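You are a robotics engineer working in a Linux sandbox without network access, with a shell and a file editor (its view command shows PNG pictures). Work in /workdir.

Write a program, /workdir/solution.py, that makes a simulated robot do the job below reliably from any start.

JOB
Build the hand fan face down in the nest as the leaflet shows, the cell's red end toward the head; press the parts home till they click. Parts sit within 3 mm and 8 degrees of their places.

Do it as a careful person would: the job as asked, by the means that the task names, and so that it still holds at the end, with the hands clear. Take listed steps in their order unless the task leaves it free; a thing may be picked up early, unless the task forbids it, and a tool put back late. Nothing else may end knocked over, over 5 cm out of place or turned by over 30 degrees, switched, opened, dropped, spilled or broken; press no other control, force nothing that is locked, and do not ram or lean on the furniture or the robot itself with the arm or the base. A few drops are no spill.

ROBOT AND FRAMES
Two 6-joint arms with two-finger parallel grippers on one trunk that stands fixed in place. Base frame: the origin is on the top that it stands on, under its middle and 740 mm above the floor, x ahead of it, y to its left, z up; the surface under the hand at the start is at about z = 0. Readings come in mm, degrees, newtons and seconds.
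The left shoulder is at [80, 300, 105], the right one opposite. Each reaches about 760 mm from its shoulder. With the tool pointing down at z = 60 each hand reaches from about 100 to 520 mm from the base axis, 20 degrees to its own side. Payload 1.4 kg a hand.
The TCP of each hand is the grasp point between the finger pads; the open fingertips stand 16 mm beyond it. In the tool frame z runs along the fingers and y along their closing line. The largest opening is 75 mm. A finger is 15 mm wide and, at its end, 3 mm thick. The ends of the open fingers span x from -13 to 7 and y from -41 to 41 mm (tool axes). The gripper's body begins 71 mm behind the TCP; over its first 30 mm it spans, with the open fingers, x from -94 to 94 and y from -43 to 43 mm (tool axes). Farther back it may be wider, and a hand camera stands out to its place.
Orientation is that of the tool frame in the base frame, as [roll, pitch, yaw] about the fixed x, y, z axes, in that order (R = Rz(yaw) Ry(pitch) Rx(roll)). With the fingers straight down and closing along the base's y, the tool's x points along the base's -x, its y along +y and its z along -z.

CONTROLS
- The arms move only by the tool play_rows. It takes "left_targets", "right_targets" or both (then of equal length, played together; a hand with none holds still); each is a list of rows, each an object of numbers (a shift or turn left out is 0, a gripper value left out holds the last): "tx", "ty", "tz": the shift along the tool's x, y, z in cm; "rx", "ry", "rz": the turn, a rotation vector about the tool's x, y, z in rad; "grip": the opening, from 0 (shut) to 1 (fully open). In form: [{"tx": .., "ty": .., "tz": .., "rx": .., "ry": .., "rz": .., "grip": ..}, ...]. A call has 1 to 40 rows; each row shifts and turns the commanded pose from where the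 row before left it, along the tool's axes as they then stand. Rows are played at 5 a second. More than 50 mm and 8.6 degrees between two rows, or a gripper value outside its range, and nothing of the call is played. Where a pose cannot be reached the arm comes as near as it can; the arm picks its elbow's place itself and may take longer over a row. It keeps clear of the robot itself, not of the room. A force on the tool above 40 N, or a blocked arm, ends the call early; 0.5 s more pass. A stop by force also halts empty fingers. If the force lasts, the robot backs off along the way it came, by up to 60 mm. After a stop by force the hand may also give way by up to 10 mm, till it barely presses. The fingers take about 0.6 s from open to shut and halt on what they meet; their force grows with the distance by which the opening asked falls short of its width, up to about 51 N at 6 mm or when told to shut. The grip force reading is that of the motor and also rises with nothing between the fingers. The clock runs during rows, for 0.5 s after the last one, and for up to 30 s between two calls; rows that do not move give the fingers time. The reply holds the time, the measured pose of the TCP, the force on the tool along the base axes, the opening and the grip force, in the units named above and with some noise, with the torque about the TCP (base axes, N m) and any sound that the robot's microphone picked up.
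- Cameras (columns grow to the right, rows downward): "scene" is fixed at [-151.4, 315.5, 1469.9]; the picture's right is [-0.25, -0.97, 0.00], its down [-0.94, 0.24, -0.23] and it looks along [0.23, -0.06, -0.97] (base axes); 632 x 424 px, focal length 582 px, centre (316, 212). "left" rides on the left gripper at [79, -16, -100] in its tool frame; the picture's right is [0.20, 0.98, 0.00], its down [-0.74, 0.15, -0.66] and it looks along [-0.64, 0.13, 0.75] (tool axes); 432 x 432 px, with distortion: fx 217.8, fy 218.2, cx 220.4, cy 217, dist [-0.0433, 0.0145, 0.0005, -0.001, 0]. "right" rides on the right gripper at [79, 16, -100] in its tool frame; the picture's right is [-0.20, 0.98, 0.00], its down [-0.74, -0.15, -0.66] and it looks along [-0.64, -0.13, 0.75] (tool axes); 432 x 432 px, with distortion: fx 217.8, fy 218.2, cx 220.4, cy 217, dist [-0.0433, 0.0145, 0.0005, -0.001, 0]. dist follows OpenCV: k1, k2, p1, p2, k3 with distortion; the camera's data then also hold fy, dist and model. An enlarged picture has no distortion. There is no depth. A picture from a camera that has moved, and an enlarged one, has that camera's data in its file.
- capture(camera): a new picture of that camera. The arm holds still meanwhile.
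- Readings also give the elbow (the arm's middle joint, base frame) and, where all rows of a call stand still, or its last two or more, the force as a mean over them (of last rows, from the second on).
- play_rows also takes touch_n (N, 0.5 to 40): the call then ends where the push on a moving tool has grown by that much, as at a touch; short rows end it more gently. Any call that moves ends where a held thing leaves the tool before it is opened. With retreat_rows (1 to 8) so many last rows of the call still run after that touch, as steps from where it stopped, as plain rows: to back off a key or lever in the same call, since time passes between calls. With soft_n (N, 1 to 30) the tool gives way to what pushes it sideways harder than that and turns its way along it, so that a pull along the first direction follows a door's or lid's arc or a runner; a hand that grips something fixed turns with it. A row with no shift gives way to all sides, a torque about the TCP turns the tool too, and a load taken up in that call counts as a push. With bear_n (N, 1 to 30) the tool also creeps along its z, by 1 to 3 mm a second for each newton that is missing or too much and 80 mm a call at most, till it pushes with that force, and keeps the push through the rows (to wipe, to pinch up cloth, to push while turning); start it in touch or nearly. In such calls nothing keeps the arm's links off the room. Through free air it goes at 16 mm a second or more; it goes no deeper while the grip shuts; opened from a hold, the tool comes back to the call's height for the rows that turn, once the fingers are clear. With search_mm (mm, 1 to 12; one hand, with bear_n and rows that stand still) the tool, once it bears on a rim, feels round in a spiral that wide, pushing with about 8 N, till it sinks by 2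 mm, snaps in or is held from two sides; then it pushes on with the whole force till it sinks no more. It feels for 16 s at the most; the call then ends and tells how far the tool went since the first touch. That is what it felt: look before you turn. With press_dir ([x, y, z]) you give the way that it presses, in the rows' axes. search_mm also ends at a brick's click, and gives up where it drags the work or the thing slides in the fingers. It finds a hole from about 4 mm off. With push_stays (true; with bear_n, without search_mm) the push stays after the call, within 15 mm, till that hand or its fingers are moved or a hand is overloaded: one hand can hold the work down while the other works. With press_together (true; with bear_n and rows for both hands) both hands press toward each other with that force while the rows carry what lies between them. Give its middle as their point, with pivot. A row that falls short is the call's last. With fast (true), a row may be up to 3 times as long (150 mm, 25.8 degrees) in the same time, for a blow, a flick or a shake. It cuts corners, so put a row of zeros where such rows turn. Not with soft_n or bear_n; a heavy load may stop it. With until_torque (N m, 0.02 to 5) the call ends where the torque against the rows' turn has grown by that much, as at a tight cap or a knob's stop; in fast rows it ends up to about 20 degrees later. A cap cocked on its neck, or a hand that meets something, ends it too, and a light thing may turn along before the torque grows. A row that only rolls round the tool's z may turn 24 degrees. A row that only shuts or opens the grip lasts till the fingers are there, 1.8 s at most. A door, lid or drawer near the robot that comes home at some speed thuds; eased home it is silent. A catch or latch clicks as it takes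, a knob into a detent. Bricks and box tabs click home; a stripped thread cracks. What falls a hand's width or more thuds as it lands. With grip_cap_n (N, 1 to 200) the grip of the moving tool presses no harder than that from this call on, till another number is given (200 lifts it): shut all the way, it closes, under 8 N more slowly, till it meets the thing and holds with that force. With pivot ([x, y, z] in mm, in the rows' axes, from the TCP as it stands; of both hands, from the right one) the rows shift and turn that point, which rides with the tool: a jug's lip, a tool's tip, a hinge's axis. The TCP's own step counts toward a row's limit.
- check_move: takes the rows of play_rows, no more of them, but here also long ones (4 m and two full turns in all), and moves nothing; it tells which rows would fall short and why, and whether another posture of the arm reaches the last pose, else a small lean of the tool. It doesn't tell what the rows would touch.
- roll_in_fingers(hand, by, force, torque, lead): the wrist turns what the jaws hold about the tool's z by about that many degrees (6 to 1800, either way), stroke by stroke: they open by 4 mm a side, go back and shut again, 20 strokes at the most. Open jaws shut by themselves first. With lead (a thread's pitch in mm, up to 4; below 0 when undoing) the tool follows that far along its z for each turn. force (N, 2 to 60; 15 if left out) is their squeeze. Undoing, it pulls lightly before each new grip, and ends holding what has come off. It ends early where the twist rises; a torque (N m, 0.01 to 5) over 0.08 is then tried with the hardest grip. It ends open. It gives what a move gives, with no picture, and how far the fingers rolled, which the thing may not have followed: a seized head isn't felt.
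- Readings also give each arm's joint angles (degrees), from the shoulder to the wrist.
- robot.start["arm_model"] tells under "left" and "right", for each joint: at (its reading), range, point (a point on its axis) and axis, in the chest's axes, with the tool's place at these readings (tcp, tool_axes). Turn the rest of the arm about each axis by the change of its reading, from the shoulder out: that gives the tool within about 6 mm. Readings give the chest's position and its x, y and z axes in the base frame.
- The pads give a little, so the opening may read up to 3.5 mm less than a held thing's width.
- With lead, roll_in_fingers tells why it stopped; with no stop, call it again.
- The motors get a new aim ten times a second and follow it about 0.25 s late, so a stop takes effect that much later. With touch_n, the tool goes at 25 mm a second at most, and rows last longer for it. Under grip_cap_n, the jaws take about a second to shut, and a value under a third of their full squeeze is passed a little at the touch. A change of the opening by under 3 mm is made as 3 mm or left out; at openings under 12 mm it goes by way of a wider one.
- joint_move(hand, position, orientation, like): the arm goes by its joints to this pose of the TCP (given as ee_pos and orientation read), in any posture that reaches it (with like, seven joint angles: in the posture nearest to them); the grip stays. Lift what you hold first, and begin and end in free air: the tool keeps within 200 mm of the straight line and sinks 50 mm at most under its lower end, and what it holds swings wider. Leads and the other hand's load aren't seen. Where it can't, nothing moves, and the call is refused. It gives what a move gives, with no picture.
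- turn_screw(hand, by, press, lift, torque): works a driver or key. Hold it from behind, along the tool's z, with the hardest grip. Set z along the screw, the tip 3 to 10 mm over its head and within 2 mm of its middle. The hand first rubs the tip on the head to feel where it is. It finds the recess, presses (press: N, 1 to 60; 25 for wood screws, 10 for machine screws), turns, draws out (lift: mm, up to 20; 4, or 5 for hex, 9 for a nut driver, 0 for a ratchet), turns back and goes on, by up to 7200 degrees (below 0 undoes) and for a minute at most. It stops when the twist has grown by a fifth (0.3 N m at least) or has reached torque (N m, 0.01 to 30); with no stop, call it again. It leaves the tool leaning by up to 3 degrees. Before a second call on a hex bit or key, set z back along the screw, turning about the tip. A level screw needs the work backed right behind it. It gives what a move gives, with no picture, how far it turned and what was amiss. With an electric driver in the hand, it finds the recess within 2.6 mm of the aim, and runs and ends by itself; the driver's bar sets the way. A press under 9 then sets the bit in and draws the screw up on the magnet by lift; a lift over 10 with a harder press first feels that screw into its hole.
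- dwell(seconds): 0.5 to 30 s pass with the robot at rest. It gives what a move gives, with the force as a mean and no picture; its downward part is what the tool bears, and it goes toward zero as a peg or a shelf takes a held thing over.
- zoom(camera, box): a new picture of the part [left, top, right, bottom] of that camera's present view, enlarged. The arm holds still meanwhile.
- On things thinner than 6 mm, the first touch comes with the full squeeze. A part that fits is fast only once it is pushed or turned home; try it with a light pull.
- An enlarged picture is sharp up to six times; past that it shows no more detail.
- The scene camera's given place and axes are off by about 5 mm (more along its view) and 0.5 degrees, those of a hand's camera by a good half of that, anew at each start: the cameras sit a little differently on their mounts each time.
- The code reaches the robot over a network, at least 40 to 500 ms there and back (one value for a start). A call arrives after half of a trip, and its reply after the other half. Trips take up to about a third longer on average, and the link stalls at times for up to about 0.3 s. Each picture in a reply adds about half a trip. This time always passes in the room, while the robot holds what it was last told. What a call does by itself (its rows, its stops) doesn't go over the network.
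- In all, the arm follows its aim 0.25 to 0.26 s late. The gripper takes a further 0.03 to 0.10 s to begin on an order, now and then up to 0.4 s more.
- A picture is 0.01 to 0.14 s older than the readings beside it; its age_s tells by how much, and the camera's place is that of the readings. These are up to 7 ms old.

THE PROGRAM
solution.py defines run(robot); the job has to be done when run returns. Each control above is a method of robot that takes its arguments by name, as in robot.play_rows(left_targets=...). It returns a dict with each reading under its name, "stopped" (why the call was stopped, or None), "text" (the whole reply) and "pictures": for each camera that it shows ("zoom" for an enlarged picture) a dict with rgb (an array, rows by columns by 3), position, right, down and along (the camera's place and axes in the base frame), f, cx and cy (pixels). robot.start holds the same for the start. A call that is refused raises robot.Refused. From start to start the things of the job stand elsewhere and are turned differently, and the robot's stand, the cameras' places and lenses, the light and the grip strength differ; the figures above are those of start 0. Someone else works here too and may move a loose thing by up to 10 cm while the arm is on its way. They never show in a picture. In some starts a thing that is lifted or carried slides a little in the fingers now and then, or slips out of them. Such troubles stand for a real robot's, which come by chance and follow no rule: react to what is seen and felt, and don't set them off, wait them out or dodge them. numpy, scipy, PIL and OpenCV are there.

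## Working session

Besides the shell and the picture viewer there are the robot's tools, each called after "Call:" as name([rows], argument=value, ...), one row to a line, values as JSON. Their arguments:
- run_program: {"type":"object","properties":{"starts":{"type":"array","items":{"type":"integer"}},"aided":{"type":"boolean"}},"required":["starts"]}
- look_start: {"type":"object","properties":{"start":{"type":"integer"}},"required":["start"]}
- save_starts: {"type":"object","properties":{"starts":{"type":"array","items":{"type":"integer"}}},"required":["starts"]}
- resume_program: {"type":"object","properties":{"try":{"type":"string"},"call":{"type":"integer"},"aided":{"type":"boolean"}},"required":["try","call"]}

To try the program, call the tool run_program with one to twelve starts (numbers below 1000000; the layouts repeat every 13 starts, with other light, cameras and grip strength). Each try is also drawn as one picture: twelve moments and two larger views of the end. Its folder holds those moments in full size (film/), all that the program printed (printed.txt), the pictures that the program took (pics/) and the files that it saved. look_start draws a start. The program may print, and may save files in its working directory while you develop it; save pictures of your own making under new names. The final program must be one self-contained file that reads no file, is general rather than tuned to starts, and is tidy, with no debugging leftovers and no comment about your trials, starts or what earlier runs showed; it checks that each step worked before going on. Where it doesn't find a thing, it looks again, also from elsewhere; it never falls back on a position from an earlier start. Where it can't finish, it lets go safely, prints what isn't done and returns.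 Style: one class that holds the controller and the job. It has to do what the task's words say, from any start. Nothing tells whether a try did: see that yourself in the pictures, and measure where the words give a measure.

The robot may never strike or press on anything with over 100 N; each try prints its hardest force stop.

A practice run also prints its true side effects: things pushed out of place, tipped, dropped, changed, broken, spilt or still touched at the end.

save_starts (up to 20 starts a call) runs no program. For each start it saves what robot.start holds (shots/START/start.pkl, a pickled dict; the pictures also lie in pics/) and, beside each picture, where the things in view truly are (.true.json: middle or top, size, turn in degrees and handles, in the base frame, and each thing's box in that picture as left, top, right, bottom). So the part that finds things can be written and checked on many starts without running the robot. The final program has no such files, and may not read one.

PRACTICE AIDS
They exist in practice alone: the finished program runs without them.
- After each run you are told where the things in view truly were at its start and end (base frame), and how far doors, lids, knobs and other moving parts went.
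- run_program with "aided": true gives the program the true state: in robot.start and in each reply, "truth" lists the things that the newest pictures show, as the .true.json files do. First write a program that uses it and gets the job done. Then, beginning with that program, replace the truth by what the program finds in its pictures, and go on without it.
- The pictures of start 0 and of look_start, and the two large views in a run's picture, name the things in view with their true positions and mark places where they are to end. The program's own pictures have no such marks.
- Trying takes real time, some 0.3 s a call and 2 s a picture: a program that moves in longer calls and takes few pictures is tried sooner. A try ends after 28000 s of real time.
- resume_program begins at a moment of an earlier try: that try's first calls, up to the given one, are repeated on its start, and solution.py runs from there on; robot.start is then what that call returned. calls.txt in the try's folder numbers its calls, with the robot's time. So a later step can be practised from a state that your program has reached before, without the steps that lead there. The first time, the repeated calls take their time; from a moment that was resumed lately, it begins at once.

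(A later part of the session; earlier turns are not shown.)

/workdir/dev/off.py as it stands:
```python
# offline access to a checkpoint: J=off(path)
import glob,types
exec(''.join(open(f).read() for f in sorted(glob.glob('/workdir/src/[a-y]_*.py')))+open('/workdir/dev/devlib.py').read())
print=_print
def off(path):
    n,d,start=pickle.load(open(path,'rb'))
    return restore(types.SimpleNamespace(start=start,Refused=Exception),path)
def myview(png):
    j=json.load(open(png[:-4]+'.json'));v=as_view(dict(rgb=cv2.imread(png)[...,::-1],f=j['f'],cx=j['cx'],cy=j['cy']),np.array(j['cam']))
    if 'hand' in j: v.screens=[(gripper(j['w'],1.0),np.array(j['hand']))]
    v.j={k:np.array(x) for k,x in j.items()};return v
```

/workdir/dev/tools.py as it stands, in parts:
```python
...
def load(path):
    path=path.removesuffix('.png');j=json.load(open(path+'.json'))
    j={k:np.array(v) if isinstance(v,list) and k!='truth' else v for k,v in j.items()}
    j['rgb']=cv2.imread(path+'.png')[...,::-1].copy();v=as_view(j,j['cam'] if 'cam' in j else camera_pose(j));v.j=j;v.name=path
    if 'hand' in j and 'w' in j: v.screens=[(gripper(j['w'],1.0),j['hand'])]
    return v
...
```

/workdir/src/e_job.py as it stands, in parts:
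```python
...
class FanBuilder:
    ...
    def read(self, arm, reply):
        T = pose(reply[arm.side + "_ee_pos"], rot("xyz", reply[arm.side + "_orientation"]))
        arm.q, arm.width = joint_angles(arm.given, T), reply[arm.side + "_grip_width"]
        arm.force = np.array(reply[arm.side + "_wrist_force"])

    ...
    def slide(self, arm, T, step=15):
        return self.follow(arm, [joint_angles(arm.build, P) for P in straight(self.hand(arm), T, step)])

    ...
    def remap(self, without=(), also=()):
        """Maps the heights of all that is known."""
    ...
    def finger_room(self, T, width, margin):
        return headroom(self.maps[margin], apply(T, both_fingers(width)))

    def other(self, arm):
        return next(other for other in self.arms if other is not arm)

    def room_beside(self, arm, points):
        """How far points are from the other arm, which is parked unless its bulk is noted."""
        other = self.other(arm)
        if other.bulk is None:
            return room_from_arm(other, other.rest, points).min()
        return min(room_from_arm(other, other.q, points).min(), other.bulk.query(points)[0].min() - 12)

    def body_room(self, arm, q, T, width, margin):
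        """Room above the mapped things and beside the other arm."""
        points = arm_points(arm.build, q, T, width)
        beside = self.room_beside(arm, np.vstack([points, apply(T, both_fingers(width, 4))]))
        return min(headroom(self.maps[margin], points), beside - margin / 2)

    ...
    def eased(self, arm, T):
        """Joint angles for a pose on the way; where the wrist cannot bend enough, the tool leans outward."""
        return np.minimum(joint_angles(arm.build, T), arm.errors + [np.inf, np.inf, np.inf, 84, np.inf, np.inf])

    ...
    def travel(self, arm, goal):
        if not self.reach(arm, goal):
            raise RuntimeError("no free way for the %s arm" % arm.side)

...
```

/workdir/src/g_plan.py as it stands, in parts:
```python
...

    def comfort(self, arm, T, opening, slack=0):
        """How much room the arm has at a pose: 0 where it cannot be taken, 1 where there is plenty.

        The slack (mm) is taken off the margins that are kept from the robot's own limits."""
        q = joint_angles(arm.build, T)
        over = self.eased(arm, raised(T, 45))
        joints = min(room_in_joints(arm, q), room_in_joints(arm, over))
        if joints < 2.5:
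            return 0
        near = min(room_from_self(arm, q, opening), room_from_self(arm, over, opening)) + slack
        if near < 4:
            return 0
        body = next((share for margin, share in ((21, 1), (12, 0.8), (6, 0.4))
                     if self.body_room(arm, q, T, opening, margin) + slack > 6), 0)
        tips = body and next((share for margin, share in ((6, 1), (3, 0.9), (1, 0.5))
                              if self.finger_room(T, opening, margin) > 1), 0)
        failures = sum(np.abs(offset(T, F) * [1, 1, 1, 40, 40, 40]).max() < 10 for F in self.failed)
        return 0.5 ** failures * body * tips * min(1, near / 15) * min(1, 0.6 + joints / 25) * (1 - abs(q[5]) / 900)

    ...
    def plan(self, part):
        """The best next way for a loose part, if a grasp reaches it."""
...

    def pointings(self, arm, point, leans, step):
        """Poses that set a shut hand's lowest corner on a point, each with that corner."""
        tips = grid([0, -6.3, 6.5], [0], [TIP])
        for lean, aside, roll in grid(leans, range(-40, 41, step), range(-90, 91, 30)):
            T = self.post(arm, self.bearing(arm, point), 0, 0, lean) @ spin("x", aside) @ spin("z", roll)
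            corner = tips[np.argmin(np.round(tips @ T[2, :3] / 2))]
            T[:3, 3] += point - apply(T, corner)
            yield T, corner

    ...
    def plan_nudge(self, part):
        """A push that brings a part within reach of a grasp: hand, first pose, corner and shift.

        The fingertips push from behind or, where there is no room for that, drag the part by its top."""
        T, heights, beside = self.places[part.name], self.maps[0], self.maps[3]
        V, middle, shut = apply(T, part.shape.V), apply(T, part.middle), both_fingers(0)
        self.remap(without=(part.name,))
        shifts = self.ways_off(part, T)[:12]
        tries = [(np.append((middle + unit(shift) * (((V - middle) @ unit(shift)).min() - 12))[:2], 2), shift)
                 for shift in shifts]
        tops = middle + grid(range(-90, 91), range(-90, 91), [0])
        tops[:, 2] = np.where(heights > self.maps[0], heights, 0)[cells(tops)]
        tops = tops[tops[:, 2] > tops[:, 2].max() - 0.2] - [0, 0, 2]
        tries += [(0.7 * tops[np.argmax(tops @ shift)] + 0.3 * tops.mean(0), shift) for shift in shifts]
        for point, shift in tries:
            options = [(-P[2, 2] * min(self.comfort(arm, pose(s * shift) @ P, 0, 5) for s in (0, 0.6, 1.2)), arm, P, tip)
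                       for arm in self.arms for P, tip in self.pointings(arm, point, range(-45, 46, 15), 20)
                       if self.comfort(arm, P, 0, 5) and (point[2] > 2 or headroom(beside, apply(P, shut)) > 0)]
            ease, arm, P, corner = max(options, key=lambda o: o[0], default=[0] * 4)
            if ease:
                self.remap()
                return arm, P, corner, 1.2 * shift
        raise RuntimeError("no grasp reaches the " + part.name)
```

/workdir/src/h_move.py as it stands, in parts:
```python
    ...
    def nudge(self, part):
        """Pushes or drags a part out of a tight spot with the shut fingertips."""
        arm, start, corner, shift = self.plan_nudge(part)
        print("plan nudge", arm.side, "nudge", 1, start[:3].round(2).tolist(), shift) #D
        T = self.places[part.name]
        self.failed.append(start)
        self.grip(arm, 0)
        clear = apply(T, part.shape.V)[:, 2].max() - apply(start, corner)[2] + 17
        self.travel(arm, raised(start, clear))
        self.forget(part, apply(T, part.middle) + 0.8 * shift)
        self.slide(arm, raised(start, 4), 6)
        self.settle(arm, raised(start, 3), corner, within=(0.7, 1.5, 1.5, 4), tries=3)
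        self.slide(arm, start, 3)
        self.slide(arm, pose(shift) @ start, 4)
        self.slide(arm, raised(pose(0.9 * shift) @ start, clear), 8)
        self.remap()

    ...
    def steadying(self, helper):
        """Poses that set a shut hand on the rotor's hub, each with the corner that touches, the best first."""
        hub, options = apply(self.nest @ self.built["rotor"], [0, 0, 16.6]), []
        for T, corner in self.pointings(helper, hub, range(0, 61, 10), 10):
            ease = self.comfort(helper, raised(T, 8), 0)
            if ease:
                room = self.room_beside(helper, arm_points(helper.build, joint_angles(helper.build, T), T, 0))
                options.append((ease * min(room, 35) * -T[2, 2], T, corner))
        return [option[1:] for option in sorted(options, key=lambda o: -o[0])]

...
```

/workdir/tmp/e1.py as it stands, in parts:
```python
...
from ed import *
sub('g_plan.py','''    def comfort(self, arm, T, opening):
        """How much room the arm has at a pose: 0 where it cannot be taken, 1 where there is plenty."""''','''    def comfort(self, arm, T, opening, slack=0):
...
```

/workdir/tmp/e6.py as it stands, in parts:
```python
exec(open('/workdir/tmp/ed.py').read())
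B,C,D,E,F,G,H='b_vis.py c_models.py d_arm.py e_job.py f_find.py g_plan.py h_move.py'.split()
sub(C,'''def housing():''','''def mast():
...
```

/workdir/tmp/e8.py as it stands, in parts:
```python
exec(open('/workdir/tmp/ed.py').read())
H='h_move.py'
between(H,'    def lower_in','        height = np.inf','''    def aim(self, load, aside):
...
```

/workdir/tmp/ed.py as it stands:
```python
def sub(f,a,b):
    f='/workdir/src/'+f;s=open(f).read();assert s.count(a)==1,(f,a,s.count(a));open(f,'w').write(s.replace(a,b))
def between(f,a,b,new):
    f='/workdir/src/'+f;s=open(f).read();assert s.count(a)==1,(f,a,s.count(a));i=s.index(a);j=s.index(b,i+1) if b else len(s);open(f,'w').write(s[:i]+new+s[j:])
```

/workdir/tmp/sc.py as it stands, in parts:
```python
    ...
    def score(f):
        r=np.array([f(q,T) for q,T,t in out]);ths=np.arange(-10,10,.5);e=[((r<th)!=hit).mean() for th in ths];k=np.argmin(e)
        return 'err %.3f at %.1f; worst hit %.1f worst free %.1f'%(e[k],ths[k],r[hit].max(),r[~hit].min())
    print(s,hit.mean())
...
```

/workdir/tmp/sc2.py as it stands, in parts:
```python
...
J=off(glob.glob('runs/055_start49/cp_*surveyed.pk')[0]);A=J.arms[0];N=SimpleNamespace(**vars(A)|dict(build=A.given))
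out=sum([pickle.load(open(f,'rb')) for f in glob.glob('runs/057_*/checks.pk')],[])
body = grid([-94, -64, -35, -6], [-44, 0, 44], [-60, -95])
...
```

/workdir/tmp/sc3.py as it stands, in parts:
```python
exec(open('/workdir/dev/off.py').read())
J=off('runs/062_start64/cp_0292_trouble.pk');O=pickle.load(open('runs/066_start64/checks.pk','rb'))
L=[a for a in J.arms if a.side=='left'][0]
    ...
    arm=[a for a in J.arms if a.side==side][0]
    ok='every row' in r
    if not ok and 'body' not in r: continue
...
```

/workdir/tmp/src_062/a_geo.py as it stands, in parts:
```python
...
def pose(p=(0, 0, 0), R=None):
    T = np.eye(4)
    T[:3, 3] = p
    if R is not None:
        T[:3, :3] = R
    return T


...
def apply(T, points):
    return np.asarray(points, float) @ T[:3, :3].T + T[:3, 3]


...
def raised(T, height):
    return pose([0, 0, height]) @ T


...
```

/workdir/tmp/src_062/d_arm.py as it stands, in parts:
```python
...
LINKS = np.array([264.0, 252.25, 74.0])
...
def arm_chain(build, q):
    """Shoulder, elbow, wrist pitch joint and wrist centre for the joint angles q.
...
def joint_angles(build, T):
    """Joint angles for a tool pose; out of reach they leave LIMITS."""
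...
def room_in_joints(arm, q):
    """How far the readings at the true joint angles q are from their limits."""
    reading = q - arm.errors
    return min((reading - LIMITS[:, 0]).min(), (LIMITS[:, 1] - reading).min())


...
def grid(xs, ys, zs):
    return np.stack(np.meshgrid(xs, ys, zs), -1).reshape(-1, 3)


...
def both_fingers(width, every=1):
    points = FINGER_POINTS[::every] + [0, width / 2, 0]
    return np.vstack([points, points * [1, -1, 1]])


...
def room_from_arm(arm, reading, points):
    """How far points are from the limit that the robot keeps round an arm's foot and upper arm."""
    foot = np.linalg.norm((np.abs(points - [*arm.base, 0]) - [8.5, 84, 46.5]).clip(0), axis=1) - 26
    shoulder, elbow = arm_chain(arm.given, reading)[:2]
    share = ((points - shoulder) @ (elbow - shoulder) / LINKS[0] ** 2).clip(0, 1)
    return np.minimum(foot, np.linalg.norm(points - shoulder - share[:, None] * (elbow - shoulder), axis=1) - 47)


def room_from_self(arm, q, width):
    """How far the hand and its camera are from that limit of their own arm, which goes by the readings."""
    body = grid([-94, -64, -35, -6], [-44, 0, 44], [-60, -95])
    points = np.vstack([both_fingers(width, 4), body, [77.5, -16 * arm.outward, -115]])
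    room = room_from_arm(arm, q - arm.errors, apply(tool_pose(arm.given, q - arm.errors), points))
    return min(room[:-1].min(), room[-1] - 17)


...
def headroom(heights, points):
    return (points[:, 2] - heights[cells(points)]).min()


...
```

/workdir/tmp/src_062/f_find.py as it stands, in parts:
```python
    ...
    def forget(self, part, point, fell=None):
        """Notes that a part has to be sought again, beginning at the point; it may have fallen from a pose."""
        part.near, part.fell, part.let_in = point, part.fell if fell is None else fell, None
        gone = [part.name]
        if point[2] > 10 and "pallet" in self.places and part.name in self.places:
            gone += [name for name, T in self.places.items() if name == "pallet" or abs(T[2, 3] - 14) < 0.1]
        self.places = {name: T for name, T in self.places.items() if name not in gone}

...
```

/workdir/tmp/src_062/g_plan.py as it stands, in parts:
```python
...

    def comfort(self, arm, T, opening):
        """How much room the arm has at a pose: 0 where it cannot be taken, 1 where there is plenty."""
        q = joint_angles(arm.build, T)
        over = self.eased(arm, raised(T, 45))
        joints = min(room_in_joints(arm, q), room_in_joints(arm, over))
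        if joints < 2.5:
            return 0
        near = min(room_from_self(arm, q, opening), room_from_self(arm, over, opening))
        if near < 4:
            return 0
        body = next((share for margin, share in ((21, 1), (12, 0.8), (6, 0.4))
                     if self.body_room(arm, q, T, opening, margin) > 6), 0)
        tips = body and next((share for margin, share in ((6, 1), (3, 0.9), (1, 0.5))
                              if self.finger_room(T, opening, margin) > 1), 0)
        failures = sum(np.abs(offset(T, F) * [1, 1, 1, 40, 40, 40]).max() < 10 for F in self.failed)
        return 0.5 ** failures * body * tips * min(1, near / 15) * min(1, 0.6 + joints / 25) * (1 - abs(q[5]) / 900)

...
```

```bash
cd /workdir && cat tmp/ed.py && python3 - <<'E'
exec(open('tmp/ed.py').read())
sub('h_move.py','''        clear = apply(T, part.shape.V)[:, 2].max() - apply(start, corner)[2] + 17
        self.travel(arm, raised(start, clear))
        self.forget(part, apply(T, part.middle) + 0.8 * shift)
        self.slide(arm, raised(start, 4), 6)
''','''        over = raised(start, apply(T, part.shape.V)[:, 2].max() - apply(start, corner)[2] + 4)
        self.travel(arm, raised(pose(0.5 * shift) @ over, 13))
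        self.forget(part, apply(T, part.middle) + 0.8 * shift)
        self.slide(arm, over, 6)
        self.slide(arm, raised(start, 4), 6)
''')
sub('h_move.py','''        self.slide(arm, raised(pose(0.9 * shift) @ start, clear), 8)
''','''        self.slide(arm, raised(pose(0.9 * shift) @ over, 13), 8)
''')
E
dev/res.sh runs/062_start64/cp_0292_trouble.pk 1
```

```text
def sub(f,a,b):
    f='/workdir/src/'+f;s=open(f).read();assert s.count(a)==1,(f,a,s.count(a));open(f,'w').write(s.replace(a,b))
def between(f,a,b,new):
    f='/workdir/src/'+f;s=open(f).read();assert s.count(a)==1,(f,a,s.count(a));i=s.index(a);j=s.index(b,i+1) if b else len(s);open(f,'w').write(s[:i]+new+s[j:])
built
```

Call:
resume_program(try="062_start64", call=292)

```text
start 64: the program crashed; ended at 1013 s after 227 calls; force stops 0; side effects: none; picture: runs/067_start64/film.png
truly, at the start (base frame, mm): front housing middle [267.0, 520.0, 13.0], turned -61.0 degrees; round grille middle [187.0, 65.0, 6.0], turned -134.0 degrees; copper heat sink middle [430.0, 269.0, 5.0], turned -170.0 degrees; small motor middle [89.0, 179.0, 8.0], turned 52.0 degrees; small rotor middle [164.0, 248.0, 8.0], turned -164.0 degrees; bare frame middle [318.0, 348.0, 9.0], turned 164.0 degrees; driver board middle [191.0, 376.0, 19.0], turned -71.0 degrees; banded cell middle [281.0, 75.0, 9.0], turned 115.0 degrees; cell clamp middle [397.0, 204.0, 6.0], turned 77.0 degrees; wire loop middle [206.0, 328.0, 16.0], turned -71.0 degrees; open back shell middle [391.0, 53.0, 17.0], turned 7.0 degrees; trim ring middle [286.0, -179.0, 5.0], turned 127.0 degrees; hand fan leaflet middle [581.0, 179.0, 133.0], turned -83.0 degrees; carton of trim rings middle [599.0, -345.0, 55.0],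 turned -88.0 degrees; carton of rotors middle [593.0, -155.0, 85.0], turned -89.0 degrees; parts pallet middle [191.0, 376.0, 8.0], turned -71.0 degrees
truly, at the end (base frame, mm): front housing middle [334.0, 175.0, 23.0], turned -90.0 degrees; ceramic cooler tile middle [334.0, 176.0, 18.0], turned -90.0 degrees; round grille middle [187.0, 65.0, 6.0], turned -134.0 degrees; copper heat sink middle [334.0, 175.0, 24.0], turned 90.0 degrees; small motor middle [102.0, 235.0, 8.0], turned -139.0 degrees; small rotor middle [164.0, 248.0, 8.0], turned -164.0 degrees; bare frame middle [318.0, 348.0, 9.0], turned 164.0 degrees; driver board middle [191.0, 376.0, 19.0], turned -71.0 degrees; banded cell middle [281.0, 75.0, 9.0], turned 115.0 degrees; wire loop middle [206.0, 328.0, 16.0], turned -71.0 degrees; open back shell middle [391.0, 53.0, 17.0], turned 7.0 degrees; trim ring middle [286.0, -179.0, 5.0], turned 127.0 degrees; parts pallet middle [191.0, 376.0, 8.0], turned -71.0 degrees; hand fan leaflet middle [581.0, 179.0, 133.0], turned -83.0 degrees
Traceback (most recent call last):
  File "solution.py", line 2212, in run
    J.build_in(part)
    ~~~~~~~~~~^^^^^^
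  File "solution.py", line 2113, in build_in
    raise RuntimeError(trouble)
RuntimeError: the motor does not go home
```

```bash
cd /workdir && grep -v settle runs/067_start64/log.txt | cut -c1-250 | head -70
```

```text
plan nudge left nudge 1 [[-0.99, -0.04, -0.14, 104.81], [-0.07, 0.97, 0.22, 230.84], [0.13, 0.22, -0.97, 28.53]] [ 45.11 -16.42   0.  ]
  #295  left hand out of reach, approached as far as the arm can: row 4 (row 4: the arm would meet the robot's body; short by 5.0 mm and 0.0 degrees)
  #296  left hand out of reach, approached as far as the arm can: row 1 (row 1: the arm would meet the robot's body; short by 8.0 mm and 1.0 degrees)
  #297  left hand out of reach, approached as far as the arm can: row 1 (row 1: the arm would meet the robot's body; short by 8.0 mm and 5.0 degrees)
  #298  left hand out of reach, approached as far as the arm can: row 1 (row 1: the arm would meet the robot's body; short by 7.0 mm and 4.0 degrees)
  #299  left hand out of reach, approached as far as the arm can: row 1 (row 1: the arm would meet the robot's body; short by 7.0 mm and 5.0 degrees)
  #300  left hand out of reach, approached as far as the arm can: row 1 (row 1: the arm would meet the robot's body; short by 4.0 mm and 1.0 degrees)
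doubt [136.68 220.25   8.  ] 50
  blob [ 90.2  210.43   8.  ] 8.3
doubt [216.68 220.25   8.  ] 50
doubt [136.68 300.25   8.  ] 50
doubt [ 56.68 220.25   8.  ] 50
  blob [102.27 236.77   8.  ] 10.0
    motor 0.60 1.00 0.81 z0.0
found motor [ 94.31 240.83   7.6 ] 40 2.0
plan nudge right nudge 1 [[-0.53, -0.8, -0.29, 111.3], [-0.69, 0.21, 0.69, 227.01], [-0.49, 0.56, -0.66, 27.08]] [ 45.11 -16.42   0.  ]
  #326  right hand out of reach, approached as far as the arm can: row 5 (row 5: the arm would meet the robot's body; short by 6.0 mm and 0.0 degrees)
  #327  right hand out of reach, approached as far as the arm can: row 1 (row 1: the arm would meet the robot's body; short by 11.0 mm and 1.0 degrees)
  #328  right hand out of reach, approached as far as the arm can: row 1 (row 1: the arm would meet the robot's body; short by 9.0 mm and 3.0 degrees)
  #329  right hand out of reach, approached as far as the arm can: row 1 (row 1: the arm would meet the robot's body; short by 6.0 mm and 2.0 degrees)
  #330  right hand out of reach, approached as far as the arm can: row 1 (row 1: the arm would meet the robot's body; short by 6.0 mm and 2.0 degrees)
doubt [137.11 219.62   8.  ] 50
doubt [217.11 219.62   8.  ] 50
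doubt [137.11 299.62   8.  ] 50
doubt [ 57.11 219.62   8.  ] 50
  blob [ 22.41 484.92   8.  ] 75.7
doubt [137.11 139.62   8.  ] 50
doubt [ 80.79 216.15   8.  ] 22.25
  blob [ 83.91 211.39   8.  ] 14.6
  blob [101.52 235.77   8.  ] 11.2
    motor 0.56 1.00 0.86 z0.4
found motor [ 92.75 242.41   7.6 ] 41 1.99
plan nudge right nudge 1 [[-0.86, -0.43, -0.29, 112.03], [-0.5, 0.53, 0.69, 226.7], [-0.14, 0.73, -0.66, 24.77]] [ 45.11 -16.42   0.  ]
  #370  right hand out of reach, approached as far as the arm can: row 5 (row 5: the arm would meet the robot's body; short by 3.0 mm and 0.0 degrees)
  #371  right hand out of reach, approached as far as the arm can: row 1 (row 1: the arm would meet the robot's body; short by 7.0 mm and 0.0 degrees)
  #372  right hand out of reach, approached as far as the arm can: row 1 (row 1: the arm would meet the robot's body; short by 9.0 mm and 3.0 degrees)
  #373  right hand out of reach, approached as far as the arm can: row 1 (row 1: the arm would meet the robot's body; short by 7.0 mm and 3.0 degrees)
  #374  right hand out of reach, approached as far as the arm can: row 1 (row 1: the arm would meet the robot's body; short by 7.0 mm and 3.0 degrees)
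doubt [135.76 221.39   8.  ] 50
  blob [ 86.16 215.32   8.  ] 16.4
  blob [103.51 235.76   8.  ] 10.6
    motor 0.57 1.00 0.91 z0.2
found motor [ 93.12 242.96   7.6 ] 42 2.02
plan nudge right nudge 1 [[-0.07, -0.79, -0.61, 112.37], [-0.86, -0.26, 0.43, 234.71], [-0.5, 0.56, -0.66, 26.91]] [ 36.77 -30.85   0.  ]
  #390  right hand out of reach, approached as far as the arm can: row 4 (row 4: the arm would meet the robot's body; short by 4.0 mm and 0.0 degrees)
  #391  right hand out of reach, approached as far as the arm can: row 1 (row 1: the arm would meet the robot's body; short by 9.0 mm and 1.0 degrees)
  #392  right hand out of reach, approached as far as the arm can: row 1 (row 1: the arm would meet the robot's body; short by 18.0 mm and 5.0 degrees)
  #393  right hand out of reach, approached as far as the arm can: row 1 (row 1: the arm would meet the robot's body; short by 15.0 mm and 4.0 degrees)
  #394  right hand out of reach, approached as far as the arm can: row 1 (row 1: the arm would meet the robot's body; short by 12.0 mm and 4.0 degrees)
  #395  right hand out of reach, approached as far as the arm can: row 1 (row 1: the arm would meet the robot's body; short by 5.0 mm and 1.0 degrees)
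doubt [129.52 210.43   8.  ] 50
  blob [100.9  234.86   8.  ] 11.6
  blob [ 90.26 208.85   8.  ] 8.3
doubt [209.52 210.43   8.  ] 50
doubt [129.52 290.43   8.  ] 50
doubt [ 49.52 210.43   8.  ] 50
  blob [101.19 236.81   8.  ] 9.5
    motor 0.53 1.00 0.86 z-0.0
found motor [ 92.8  242.47   7.6 ] 43 1.96
plan nudge right nudge 1 [[-0.86, -0.43, -0.29, 112.27], [-0.5, 0.53, 0.69, 227.75], [-0.14, 0.73, -0.66, 24.76]] [ 45.11 -16.42   0.  ]
  #424  right hand out of reach, approached as far as the arm can: row 5 (row 5: the arm would meet the robot's body; short by 5.0 mm and 0.0 degrees)
  #425  right hand out of reach, approached as far as the arm can: row 1 (row 1: the arm would meet the robot's body; short by 13.0 mm and 1.0 degrees)
  #426  right hand out of reach, approached as far as the arm can: row 1 (row 1: the arm would meet the robot's body; short by 13.0 mm and 3.0 degrees)
  #427  right hand out of reach, approached as far as the arm can: row 1 (row 1: the arm would meet the robot's body; short by 9.0 mm and 3.0 degrees)
  #428  right hand out of reach, approached as far as the arm can: row 1 (row 1: the arm would meet the robot's body; short by 9.0 mm and 3.0 degrees)
  #429  right hand out of reach, approached as far as the arm can: row 1 (row 1: the arm would meet the robot's body; short by 6.0 mm and 1.0 degrees)
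doubt [136.01 221.62   8.  ] 50
  blob [ 76.67 213.76   8.  ] 23.4
  blob [101.11 235.17   8.  ] 11.5
doubt [216.01 221.62   8.  ] 50
```

```bash
cd /workdir && cat > tmp/sc4.py <<'E'
exec(open('/workdir/dev/off.py').read())
J=off('runs/062_start64/cp_0292_trouble.pk')
L=[a for a in J.arms if a.side=='left'][0];R=J.other(L)
body = grid([-94, -64, -35, -6], [-44, 0, 44], [-60, -95])
D=[]
def add(tag,arm,q,T,w,t):
    ok='every row' in t
    if not ok and 'body' not in t: return
    F=apply(T,both_fingers(w,2))-[*L.base,0];B=apply(T,body)-[*L.base,0];C=apply(T,[[77.5,-16*arm.outward,-115]])-[*L.base,0]
    sh,el=arm_chain(L.given,q if arm is L else L.rest)[:2]-[*L.base,0]
    def up(P):
        s=((P-sh)@(el-sh)/LINKS[0]**2).clip(0,1);return (np.linalg.norm(P-sh-s[:,None]*(el-sh),axis=1)-47).min()
    D.append((tag,ok,F,B,C,min(up(F),up(B),up(C)-17)))
for side,q,P,B,m,r in pickle.load(open('runs/066_start64/checks.pk','rb')):
    arm=L if side=='left' else R;add('066'+side[0],arm,q-arm.errors,B,0,r)
for f in glob.glob('runs/057_*/checks.pk'):
    for q,T,t in pickle.load(open(f,'rb')): add('057',L,q,T,27,t)
for f,w in (('024',None),('025',None)):
    O=pickle.load(open('runs/%s_start8/checks.pk'%f,'rb'));print(f,O[0][0],O[0][1])
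    for q,T,t in O: add(f,L,q,T,30,t)
tags=np.array([d[0] for d in D]);ok=np.array([d[1] for d in D]);U=np.array([d[5] for d in D])
keep=U>4
F=np.array([d[2] for d in D])[keep];B=np.array([d[3] for d in D])[keep];C=np.array([d[4] for d in D])[keep];tags=tags[keep];ok=ok[keep]
def room(x):
    c=np.array([x[0],0,x[1]]);h=np.abs(x[2:5])
    f=lambda P:(np.linalg.norm((np.abs(P-c)-h).clip(0),axis=2)-x[5]).min(1)
    return np.minimum(np.minimum(f(F),f(B)-x[6]),f(C)-x[7])
def rep(x):
    r=room(x)
    for t in sorted(set(tags)):
        m=tags==t;print(' ',t,m.sum(),'err %.3f'%((r[m]>0)!=ok[m]).mean(),'worst hit',np.sort(r[m&~ok])[::-1][:4].round(1),'worst free',np.sort(r[m&ok])[:4].round(1))
x0=np.array([0,0,8.5,84,46.5,26,0,17.]);rep(x0)
from scipy.optimize import minimize
near=np.abs(room(x0))<35;F,B,C,tags,ok=F[near],B[near],C[near],tags[near],ok[near]
def loss(x):
    z=room(x)*np.where(ok,1,-1)/2;return np.log1p(np.logaddexp(0,-z)).sum()
for s in ([0,35,0,68,0,42,0,17.],[0,30,5,75,15,30,0,17.]):
    x=minimize(loss,s,method='Powell',options=dict(xtol=.05,ftol=1e-3)).x;print(x.round(1),loss(x),loss(x0));rep(x)
E
time python3 tmp/sc4.py
```

```text
024 [113.06   2.41 137.22  66.95  22.19 -37.04] [[  0.75  -0.42   0.51  98.32]
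 [ -0.34  -0.91  -0.23 432.16]
 [  0.56   0.    -0.83  41.74]
 [  0.     0.     0.     1.  ]]
025 [ -1.73 -34.71 154.47  64.15   6.53 -58.92] [[ -0.53  -0.84  -0.07 131.41]
 [ -0.84   0.54  -0.11 241.36]
 [  0.13   0.    -0.99  19.62]
 [  0.     0.     0.     1.  ]]
  024 564 err 0.032 worst hit [-2.  -2.4 -2.5 -3.1] worst free [-4.7 -4.5 -4.  -3.9]
  025 588 err 0.024 worst hit [49.1 37.6 19.5 18.9] worst free [-2.2 -1.9 -1.1 -0.8]
  057 476 err 0.107 worst hit [81.7 60.  60.  41.1] worst free [-2.4 -2.1 -2.  -1.9]
  066l 133 err 0.241 worst hit [13.3 11.2  6.5  6.2] worst free [-8.3 -7.9 -7.4 -6.2]
  066r 168 err 0.298 worst hit [9.9 9.6 9.3 8.8] worst free [-7.7 -4.8 -2.  -1.3]
[ 0.4 42.2  7.2 75.9  0.  33.6 -6.9 13.4] 174.15737543878387 224.2030104551941
  024 288 err 0.069 worst hit [-0.6 -0.7 -1.5 -3.7] worst free [-6.  -5.7 -5.1 -4.3]
  025 245 err 0.041 worst hit [20.8 20.4 18.6 16.2] worst free [-1.7 -1.5 -0.3 -0.3]
  057 383 err 0.094 worst hit [26.7 14.5 14.3 13.8] worst free [-2.6 -1.9 -1.8 -1.8]
  066l 133 err 0.083 worst hit [12.6 12.  10.7  5.5] worst free [-1.9 -1.5 -0.5  0.2]
  066r 168 err 0.119 worst hit [4.  3.8 3.6 3.3] worst free [-3.9 -1.6 -1.4 -0.2]
[-8.  42.7 16.9 76.8 -0.  32.5 -9.1  9.9] 172.81758872556054 224.2030104551941
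  024 288 err 0.073 worst hit [-1.1 -1.4 -3.5 -3.5] worst free [-6.2 -6.1 -5.3 -4.8]
  025 245 err 0.041 worst hit [21.  20.3 18.7 15.9] worst free [-1.8 -1.8 -0.7 -0.3]
  057 383 err 0.091 worst hit [26.6 14.6 14.4 13.8] worst free [-6.3 -3.  -2.2 -2.2]
  066l 133 err 0.075 worst hit [12.3 12.3 10.3  5.8] worst free [-2.1 -1.9 -0.4  0. ]
  066r 168 err 0.113 worst hit [3.7 3.7 3.5 3. ] worst free [-3.5 -1.3 -1.3 -0. ]
real	0m39.350s
user	0m39.131s
sys	0m0.283s
```

```bash
cd /workdir && python3 - <<'E'
s=open('tmp/sc4.py').read()
s=s.replace("[-60, -95])","[float(sys.argv[1]), -95])").replace("keep=U>4","keep=U>-1e9;UU=U").replace("return np.minimum(np.minimum(f(F),f(B)-x[6]),f(C)-x[7])","return np.minimum(UU,np.minimum(np.minimum(f(F),f(B)-x[6]),f(C)-x[7]))")
s=s[:s.index("x0=np.array")]+"rep(np.array([0,0,8.5,84,46.5,26,0,17.]));print();rep(np.array([0,42,7,76,0,33.5,0,17.]))\n"
s=s.replace("print(f,O[0][0],O[0][1])","")
open('tmp/sc5.py','w').write(s)
E
python3 tmp/sc5.py -60; python3 tmp/sc5.py -66 | tail -5
```

```text
  024 900 err 0.040 worst hit [3.8 3.1 2.1 0.5] worst free [-6.5 -6.3 -6.  -5.8]
  025 1200 err 0.029 worst hit [49.1 37.6 19.5 18.9] worst free [-5.4 -4.8 -4.7 -4.5]
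  057 900 err 0.103 worst hit [13.2 13.1 13.  12.9] worst free [-5.1 -3.4 -3.2 -3. ]
  066l 170 err 0.218 worst hit [13.3 11.2  6.5  6.2] worst free [-8.3 -7.9 -7.4 -6.2]
  066r 170 err 0.300 worst hit [9.9 9.6 9.3 8.8] worst free [-7.7 -4.8 -2.  -1.3]

  024 900 err 0.038 worst hit [3.8 3.1 2.1 0.5] worst free [-6.5 -6.3 -5.8 -5.5]
  025 1200 err 0.027 worst hit [49.9 39.3 20.8 20.6] worst free [-5.4 -4.8 -4.7 -4.5]
  057 900 err 0.093 worst hit [14.5 14.3 13.8 13.6] worst free [-5.1 -3.4 -3.2 -3. ]
  066l 170 err 0.112 worst hit [13.1 12.5 11.1  6. ] worst free [-4.7 -2.  -1.3 -1.1]
  066r 170 err 0.129 worst hit [4.7 4.5 4.3 4. ] worst free [-3.5 -1.  -0.8  0.1]
  024 900 err 0.038 worst hit [3.8 3.1 2.1 0.5] worst free [-6.5 -6.3 -5.8 -5.5]
  025 1200 err 0.027 worst hit [49.9 39.3 20.8 20.6] worst free [-5.4 -4.8 -4.7 -4.5]
  057 900 err 0.091 worst hit [14.5 14.3 13.8 13.6] worst free [-5.1 -3.4 -3.2 -3.1]
  066l 170 err 0.112 worst hit [13.1 12.5 11.1  6. ] worst free [-3.5 -2.  -1.3 -1.1]
  066r 170 err 0.129 worst hit [4.7 4.5 4.3 4. ] worst free [-3.5 -1.  -0.8  0.1]
```

```bash
cd /workdir && python3 - <<'E'
exec(open('tmp/ed.py').read())
sub('d_arm.py','[*arm.base, 0]) - [8.5, 84, 46.5]).clip(0), axis=1) - 26','[*arm.base, 42]) - [7, 76, 0]).clip(0), axis=1) - 33.5')
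sub('d_arm.py','[-44, 0, 44], [-60, -95])','[-44, 0, 44], [-65, -95])')
E
cat dev/moved.py; cat > tmp/t8.py <<'E'
exec(open('/workdir/dev/off.py').read())
J=off('runs/062_start64/cp_0292_trouble.pk');p=J.things['motor'];print(J.places.get('motor'))
T=J.places['motor']
import time;t=time.time()
print(J.plan(p))
arm,P,c,sh=J.plan_nudge(p);print(arm.side,P,apply(P,c),sh,time.time()-t)
q=joint_angles(arm.build,P);print(q,room_from_self(arm,q,0),J.room_beside(arm,apply(P,both_fingers(0))))
E
python3 tmp/t8.py
```

```text
# plan() on randomly moved parts: moved.py n seed cp...   (n=0: redo tmp/bad<seed>.pk)
exec(open('/workdir/dev/off.py').read())
N,seed=int(sys.argv[1]),int(sys.argv[2]);bad=[];tot=0;nud=0
def attempt(J,p,T,path):
    global nud
    J.places[p.name]=T;t=time.process_time();J.remap()
    if J.plan(p) is not None: return
    m=apply(T,p.middle);A=min(J.arms,key=lambda a:np.linalg.norm(m[:2]-a.base));bad.append((path,p.name,T))
    try: r=J.plan_nudge(p);res='nudge z%.0f %s %s lean %d'%(apply(r[1],r[2])[2],r[0].side,r[3].round(),np.degrees(np.arccos(-r[1][2,2])));nud+=1
    except RuntimeError: res='FAIL %d'%len(J.ways_off(p,T))
    _print(path.split('/')[1][-2:],p.name,'at',m[:2].round(),'rel',(m[:2]-A.base).round(),'r%d'%np.linalg.norm(m[:2]-A.base),'%.0fs'%(time.process_time()-t),res,flush=True)
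old=pickle.load(open('/workdir/tmp/bad%d.pk'%seed,'rb')) if N==0 else []
for path in sys.argv[3:] or sorted({b[0] for b in old}):
    J=off(path);rng=np.random.default_rng(seed)
    for p in J.parts:
        T0=J.places.get(p.name)
        for b in old:
            if b[:2]==(path,p.name): tot+=1;attempt(J,p,b[2],path)
        if N and T0 is not None and abs(T0[2,3]-14)>.1:
            c=apply(T0,p.middle)*[1,1,0]
            for k in range(N):
                J.places[p.name]=T0;J.remap(without=(p.name,))
                for _ in range(200):
                    a=rng.uniform(0,6.283);T=pose(c+rng.uniform(40,100)*np.r_[np.cos(a),np.sin(a),0])@spin('z',rng.uniform(-30,30))@pose(-c)@T0
                    V=apply(T,p.shape.V)
                    if J.maps[6][cells(V)].max()<.5 and V[:,0].min()>-20: break
                tot+=1;attempt(J,p,T,path)
        J.built[p.name]=J.seat_of(p);J.places.pop(p.name,None);J.assembly=joined([(J.assembly,np.eye(4)),(p.shape,J.built[p.name])])
_print(len(bad),'without grasp of',tot,'nudged',nud)
if N: pickle.dump(bad,open('/workdir/tmp/bad%d.pk'%seed,'wb'))
[[  0.76   0.     0.65  93.8 ]
 [  0.65   0.    -0.76 241.38]
 [ -0.     1.    -0.     7.6 ]
 [  0.     0.     0.     1.  ]]
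None
left [[ -0.1    0.82  -0.56 108.61]
 [  0.94  -0.1   -0.32 230.49]
 [ -0.32  -0.56  -0.77  27.43]
 [  0.     0.     0.     1.  ]] [ 99.05 231.51  13.08] [  8.34 -47.27   0.  ] 3.484484910964966
[-22.36 -11.87 145.25  74.31  30.71  75.65] 0.25544341608249965 365.4728862927129
```

```bash
cd /workdir && python3 - <<'E'
exec(open('tmp/ed.py').read())
between('g_plan.py','            options = [(-P[2, 2] * min(self.comfort','            ease, arm, P, corner = max','''            options = [(-P[2, 2] * min(self.comfort(arm, pose(s * shift) @ P, 0) for s in (0, 0.6, 1.2)), arm, P, tip)
                       for arm in self.arms for P, tip in self.pointings(arm, point, range(-45, 46, 15), 20)
                       if self.comfort(arm, P, 0) and (point[2] > 2 or headroom(beside, apply(P, shut)) > 0)]
''')
sub('g_plan.py','''    def comfort(self, arm, T, opening, slack=0):
        """How much room the arm has at a pose: 0 where it cannot be taken, 1 where there is plenty.

        The slack (mm) is taken off the margins that are kept from the robot's own limits."""''','''    def comfort(self, arm, T, opening):
        """How much room the arm has at a pose: 0 where it cannot be taken, 1 where there is plenty."""''')
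sub('g_plan.py','room_from_self(arm, over, opening)) + slack','room_from_self(arm, over, opening))')
sub('g_plan.py','opening, margin) + slack > 6','opening, margin) > 6')
E
python3 tmp/t8.py; (python3 dev/moved.py 0 1 > tmp/o1.txt &  python3 dev/moved.py 0 2 > tmp/o2.txt; wait); cat tmp/o1.txt tmp/o2.txt
```

```text
[[  0.76   0.     0.65  93.8 ]
 [  0.65   0.    -0.76 241.38]
 [ -0.     1.    -0.     7.6 ]
 [  0.     0.     0.     1.  ]]
None
61 heat sink at [474. 199.] rel [ 414. -101.] r426 4s nudge z2 left [-16.  89.   0.] lean 29
61 heat sink at [465. 111.] rel [ 405. -189.] r446 3s nudge z7 left [-24.  42.   0.] lean 24
61 rotor at [463. 501.] rel [403. 202.] r450 4s nudge z2 left [-45. -78.   0.] lean 48
61 rotor at [460. 442.] rel [400. 142.] r424 4s nudge z2 left [-24. -42.   0.] lean 45
61 frame at [ 67. 178.] rel [   7. -122.] r121 2s nudge z2 left [-45. -16.   0.] lean 15
61 frame at [ 71. 197.] rel [  11. -103.] r103 2s nudge z2 right [-45. -16.   0.] lean 35
62 cell at [470.  55.] rel [ 410. -245.] r478 2s nudge z2 left [-37. -31.   0.] lean 29
63 motor at [ 43. 188.] rel [ -17. -112.] r112 5s nudge z2 left [-45.  16.   0.] lean 42
64 motor at [105. 221.] rel [ 45. -79.] r91 5s nudge z13 right [ 45. -16.   0.] lean 48
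64 motor at [106. 255.] rel [ 46. -45.] r64 3s nudge z13 left [ 24. -42.   0.] lean 35
64 rotor at [123. 308.] rel [63.  8.] r63 2s nudge z2 left [24. 42.  0.] lean 45
64 rotor at [110. 251.] rel [ 50. -49.] r69 5s nudge z15 right [ 37. -31.   0.] lean 35
64 cell clamp at [441. 245.] rel [381. -55.] r385 1s nudge z2 left [-45. -16.   0.] lean 35
66 heat sink at [  33. -198.] rel [-27. 102.] r105 5s nudge z7 right [-24.  42.   0.] lean 40
66 motor at [416.  50.] rel [ 356. -250.] r434 3s nudge z2 left [-48.   0.   0.] lean 42
66 rotor at [123. 277.] rel [ 63. -23.] r66 3s nudge z2 left [ 24. -42.   0.] lean 48
16 without grasp of 16 nudged 16
68 frame at [391.  78.] rel [ 331. -222.] r398 2s nudge z2 right [-45. -16.   0.] lean 35
69 cell clamp at [ 463. -146.] rel [404. 154.] r431 2s nudge z2 right [-37. -31.   0.] lean 48
69 cell clamp at [ 455. -151.] rel [395. 149.] r422 3s nudge z2 right [-24.  42.   0.] lean 45
69 back shell at [389.  61.] rel [ 329. -239.] r406 1s nudge z2 left [ -8. -47.   0.] lean 15
70 motor at [487. 223.] rel [427. -77.] r434 1s nudge z2 left [-37. -31.   0.] lean 35
70 cell clamp at [  4. 221.] rel [-57. -79.] r97 4s nudge z10 left [-24. -42.   0.] lean 24
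70 cell clamp at [  3. 207.] rel [-57. -93.] r108 2s nudge z2 left [  8. -47.   0.] lean 15
70 cell clamp at [ 99. 191.] rel [  39. -109.] r115 1s nudge z2 right [37. 31.  0.] lean 29
71 motor at [124. 337.] rel [65. 38.] r74 3s nudge z2 left [ 8. 47.  0.] lean 48
71 cell at [128. 240.] rel [ 69. -60.] r90 1s nudge z2 left [ -8. -47.   0.] lean 24
71 cell at [ 39. 201.] rel [-21. -99.] r101 9s FAIL 18
72 motor at [111. 215.] rel [ 51. -85.] r99 4s nudge z2 left [24. 42.  0.] lean 39
72 motor at [ 33. 197.] rel [ -27. -103.] r106 3s nudge z2 left [ 69. -58.   0.] lean 15
72 cell at [  9. 221.] rel [-51. -79.] r93 3s nudge z2 left [ 24. -42.   0.] lean 24
14 without grasp of 14 nudged 13Traceback (most recent call last):
  File "/workdir/tmp/t8.py", line 6, in <module>
    arm,P,c,sh=J.plan_nudge(p);print(arm.side,P,apply(P,c),sh,time.time()-t)
               ~~~~~~~~~~~~^^^
  File "<string>", line 1716, in plan_nudge
RuntimeError: no grasp reaches the motor
```

```bash
cd /workdir && python3 - <<'E'
exec(open('tmp/ed.py').read())
sub('g_plan.py','def pointings(self, arm, point, leans, step):','def pointings(self, arm, point, leans, asides):')
sub('g_plan.py','grid(leans, range(-40, 41, step), range(-90, 91, 30))','grid(leans, asides, range(-90, 91, 30))')
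sub('h_move.py','range(0, 61, 10), 10):','range(0, 61, 10), range(-40, 41, 10)):')
sub('g_plan.py','for arm in self.arms for P, tip in self.pointings(arm, point, range(-45, 46, 15), 20)','for arm in self.arms for P, tip in self.pointings(arm, point, angles, angles)')
sub('g_plan.py','''        for point, shift in tries:
''','''        angles = range(-60, 61, 15)
        for point, shift in tries:
''')
E
python3 tmp/t8.py; python3 dev/moved.py 0 2 | tail -6
```

```text
[[  0.76   0.     0.65  93.8 ]
 [  0.65   0.    -0.76 241.38]
 [ -0.     1.    -0.     7.6 ]
 [  0.     0.     0.     1.  ]]
None
71 cell at [128. 240.] rel [ 69. -60.] r90 2s nudge z2 right [ -8. -47.   0.] lean 33
71 cell at [ 39. 201.] rel [-21. -99.] r101 18s FAIL 18
72 motor at [111. 215.] rel [ 51. -85.] r99 4s nudge z2 right [  8. -47.   0.] lean 41
72 motor at [ 33. 197.] rel [ -27. -103.] r106 4s nudge z2 left [ 69. -58.   0.] lean 15
72 cell at [  9. 221.] rel [-51. -79.] r93 6s nudge z2 left [-37.  31.   0.] lean 29
14 without grasp of 14 nudged 13Traceback (most recent call last):
  File "/workdir/tmp/t8.py", line 6, in <module>
    arm,P,c,sh=J.plan_nudge(p);print(arm.side,P,apply(P,c),sh,time.time()-t)
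               ~~~~~~~~~~~~^^^
  File "<string>", line 1717, in plan_nudge
RuntimeError: no grasp reaches the motor
```

```bash
cd /workdir && cat > tmp/t9.py <<'E'
exec(open('/workdir/dev/off.py').read())
J=off('runs/062_start64/cp_0292_trouble.pk');p=J.things['motor'];T=J.places['motor']
J.remap(without=('motor',))
for pt in ([103,233,13],[106,229,13],[106,229,8]):
  pt=np.array(pt,float);R=[]
  for arm in J.arms:
    for P,tip in J.pointings(arm,pt,range(-60,61,15),range(-60,61,15)):
        q=joint_angles(arm.build,P);over=J.eased(arm,raised(P,45))
        if room_in_joints(arm,q)<2.5: continue
        a=(room_in_joints(arm,over),room_from_self(arm,q,0),room_from_self(arm,over,0),J.body_room(arm,q,P,0,6),J.finger_room(P,0,1))
        R.append((min(a[0]-2.5,a[1]-4,a[2]-4,a[3]-6,a[4]-1),arm.side,np.round(a,1),q.round()))
  print(pt)
  for r in sorted(R,key=lambda r:-r[0])[:4]: print(*r)
E
python3 tmp/t9.py
```

```text
[103. 233.  13.]
0.4229124673228952 left [ 4.   4.4  8.  23.3 12.5] [-16.  -6. 144.  76.  32.  82.]
-0.4019217157089585 left [ 4.   5.   3.6 19.1 12.2] [-23.   5. 139.  75.  29.  69.]
-0.922424389779394 right [ 25.9 179.7 157.7   5.1  12.4] [ 72.  54.  57.  47. -37.  16.]
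-1.0267367105345073 left [ 4.   3.9  8.4  5.  11.1] [ -1.  15. 141.  78.  36.  84.]
[106. 229.  13.]
1.8771087458675169 right [ 28.4 181.5 160.    7.9  12.4] [ 72.  53.  59.  46. -37.  16.]
1.5 left [ 4.   5.8 19.   8.7 12.2] [-57.  11. 132.  82. -14. -90.]
1.5 left [ 4.   7.4  5.8 11.2 12.2] [-24.   6. 138.  75.  30.  68.]
1.5 left [ 4.   7.   9.1 23.3 12.5] [-17.  -5. 143.  75.  33.  80.]
[106. 229.   8.]
1.1342141192626372 right [ 30.4 201.  174.3   7.1   7.9] [ 74.  50.  61.  44. -36. -11.]
0.0030528649994110424 left [ 4.   9.3  4.  18.3  7.5] [-17.  -5. 144.  74.  33.  80.]
-0.5969508982615253 left [ 9.1  4.9  3.4 40.   7.9] [-30. -21. 147.  69.  27.  61.]
-0.6967309115093059 left [4.  7.1 3.3 6.3 6.6] [-41.   4. 137.  75.  21.  75.]
```

```bash
cd /workdir && python3 - <<'E'
exec(open('tmp/ed.py').read())
sub('g_plan.py','self.comfort(arm, pose(s * shift) @ P, 0) for s in (0, 0.6, 1.2)), arm, P, tip)','self.comfort(arm, pose(s * shift) @ P, 0, 2) for s in (0, 0.5, 1)), arm, P, tip)')
sub('g_plan.py','if self.comfort(arm, P, 0) and','if self.comfort(arm, P, 0, 2) and')
sub('g_plan.py','''    def comfort(self, arm, T, opening):
        """How much room the arm has at a pose: 0 where it cannot be taken, 1 where there is plenty."""''','''    def comfort(self, arm, T, opening, slack=0):
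        """How much room the arm has at a pose: 0 where it cannot be taken, 1 where there is plenty.

        The slack (mm) is taken off the margins that are kept from the robot's own limits."""''')
sub('g_plan.py','room_from_self(arm, over, opening))','room_from_self(arm, over, opening)) + slack')
sub('g_plan.py','opening, margin) > 6','opening, margin) + slack > 6')
E
python3 tmp/t8.py; dev/res.sh runs/062_start64/cp_0292_trouble.pk 1
```

```text
[[  0.76   0.     0.65  93.8 ]
 [  0.65   0.    -0.76 241.38]
 [ -0.     1.    -0.     7.6 ]
 [  0.     0.     0.     1.  ]]
None
right [[ -0.5   -0.73  -0.46 113.23]
 [ -0.84   0.28   0.47 232.21]
 [ -0.22   0.62  -0.75  26.48]
 [  0.     0.     0.     1.  ]] [102.55 234.31  13.08] [ 36.77 -30.85   0.  ] 6.067896127700806
[ 72.2   54.23  56.03  47.   -37.09  16.41] 178.955137495922 7.635410874038783
built
```

Call:
resume_program(try="062_start64", call=292)

```text
start 64: the program crashed; ended at 558 s after 32 calls; force stops 0; side effects: none; picture: runs/068_start64/film.png
truly, at the start (base frame, mm): front housing middle [267.0, 520.0, 13.0], turned -61.0 degrees; round grille middle [187.0, 65.0, 6.0], turned -134.0 degrees; copper heat sink middle [430.0, 269.0, 5.0], turned -170.0 degrees; small motor middle [89.0, 179.0, 8.0], turned 52.0 degrees; small rotor middle [164.0, 248.0, 8.0], turned -164.0 degrees; bare frame middle [318.0, 348.0, 9.0], turned 164.0 degrees; driver board middle [191.0, 376.0, 19.0], turned -71.0 degrees; banded cell middle [281.0, 75.0, 9.0], turned 115.0 degrees; cell clamp middle [397.0, 204.0, 6.0], turned 77.0 degrees; wire loop middle [206.0, 328.0, 16.0], turned -71.0 degrees; open back shell middle [391.0, 53.0, 17.0], turned 7.0 degrees; trim ring middle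 [286.0, -179.0, 5.0], turned 127.0 degrees; hand fan leaflet middle [581.0, 179.0, 133.0], turned -83.0 degrees; carton of trim rings middle [599.0, -345.0, 55.0], turned -88.0 degrees; carton of rotors middle [593.0, -155.0, 85.0], turned -89.0 degrees; parts pallet middle [191.0, 376.0, 8.0], turned -71.0 degrees
truly, at the end (base frame, mm): front housing middle [334.0, 175.0, 23.0], turned -90.0 degrees; round grille middle [187.0, 65.0, 6.0], turned -134.0 degrees; copper heat sink middle [334.0, 175.0, 24.0], turned 90.0 degrees; small motor middle [98.0, 234.0, 8.0], turned -133.0 degrees; small rotor middle [164.0, 248.0, 8.0], turned -164.0 degrees; bare frame middle [318.0, 348.0, 9.0], turned 164.0 degrees; driver board middle [191.0, 376.0, 19.0], turned -71.0 degrees; banded cell middle [281.0, 75.0, 9.0], turned 115.0 degrees; cell clamp middle [397.0, 204.0, 6.0], turned 77.0 degrees; wire loop middle [206.0, 328.0, 16.0], turned -71.0 degrees; open back shell middle [391.0, 53.0, 17.0], turned 7.0 degrees; trim ring middle [286.0, -179.0, 5.0], turned 127.0 degrees; parts pallet middle [191.0, 376.0, 8.0], turned -71.0 degrees
Traceback (most recent call last):
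  File "solution.py", line 2213, in run
    J.build_in(part)
    ~~~~~~~~~~^^^^^^
  File "solution.py", line 2114, in build_in
    raise RuntimeError(trouble)
RuntimeError: no grasp reaches the motor
```

```bash
cd /workdir && grep -v settle runs/068_start64/log.txt | cut -c1-250 | head -40; grep settle runs/068_start64/log.txt | head
```

```text
plan nudge right nudge 1 [[-0.5, -0.73, -0.46, 113.23], [-0.84, 0.28, 0.47, 232.21], [-0.22, 0.62, -0.75, 26.48]] [ 36.77 -30.85   0.  ]
  #296  right hand out of reach, approached as far as the arm can: row 4 (row 4: the arm would meet the robot's body; short by 6.0 mm and 0.0 degrees)
  #297  right hand out of reach, approached as far as the arm can: row 1 (row 1: the arm would meet the robot's body; short by 8.0 mm and 0.0 degrees)
  #298  right hand out of reach, approached as far as the arm can: row 1 (row 1: the arm would meet the robot's body; short by 19.0 mm and 5.0 degrees)
  #299  right hand out of reach, approached as far as the arm can: row 1 (row 1: the arm would meet the robot's body; short by 15.0 mm and 4.0 degrees)
  #300  right hand out of reach, approached as far as the arm can: row 1 (row 1: the arm would meet the robot's body; short by 16.0 mm and 4.0 degrees)
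doubt [130.01 208.7    8.  ] 50
doubt [210.01 208.7    8.  ] 50
doubt [130.01 288.7    8.  ] 50
doubt [ 50.01 208.7    8.  ] 50
  blob [101.91 235.07   8.  ] 9.7
    motor 0.60 1.00 0.88 z-0.1
found motor [ 89.17 240.83   7.6 ] 47 2.04
  blob [ 87.87 206.52   8.  ] 7.3
TROUBLE no grasp reaches the motor
== checkpoint 324 trouble t 91 cpu 28
TROUBLE no grasp reaches the motor
== checkpoint 324 trouble t 100 cpu 36
TROUBLE no grasp reaches the motor
== checkpoint 324 trouble t 108 cpu 44
TROUBLE no grasp reaches the motor
== checkpoint 324 trouble t 117 cpu 53
TROUBLE no grasp reaches the motor
== checkpoint 324 trouble t 126 cpu 62
TROUBLE no grasp reaches the motor
== checkpoint 324 trouble t 134 cpu 70
TROUBLE no grasp reaches the motor
== checkpoint 324 trouble t 143 cpu 79
      settle [ -9.49   6.87 -14.88] [ 3.01 -2.97 -4.88  0.  ]
      settle [ -9.49   6.88 -14.78] [ 2.99 -2.97 -4.88  0.  ]
      settle [ -9.39   6.87 -14.78] [ 2.98 -2.96 -4.84  0.  ]
```

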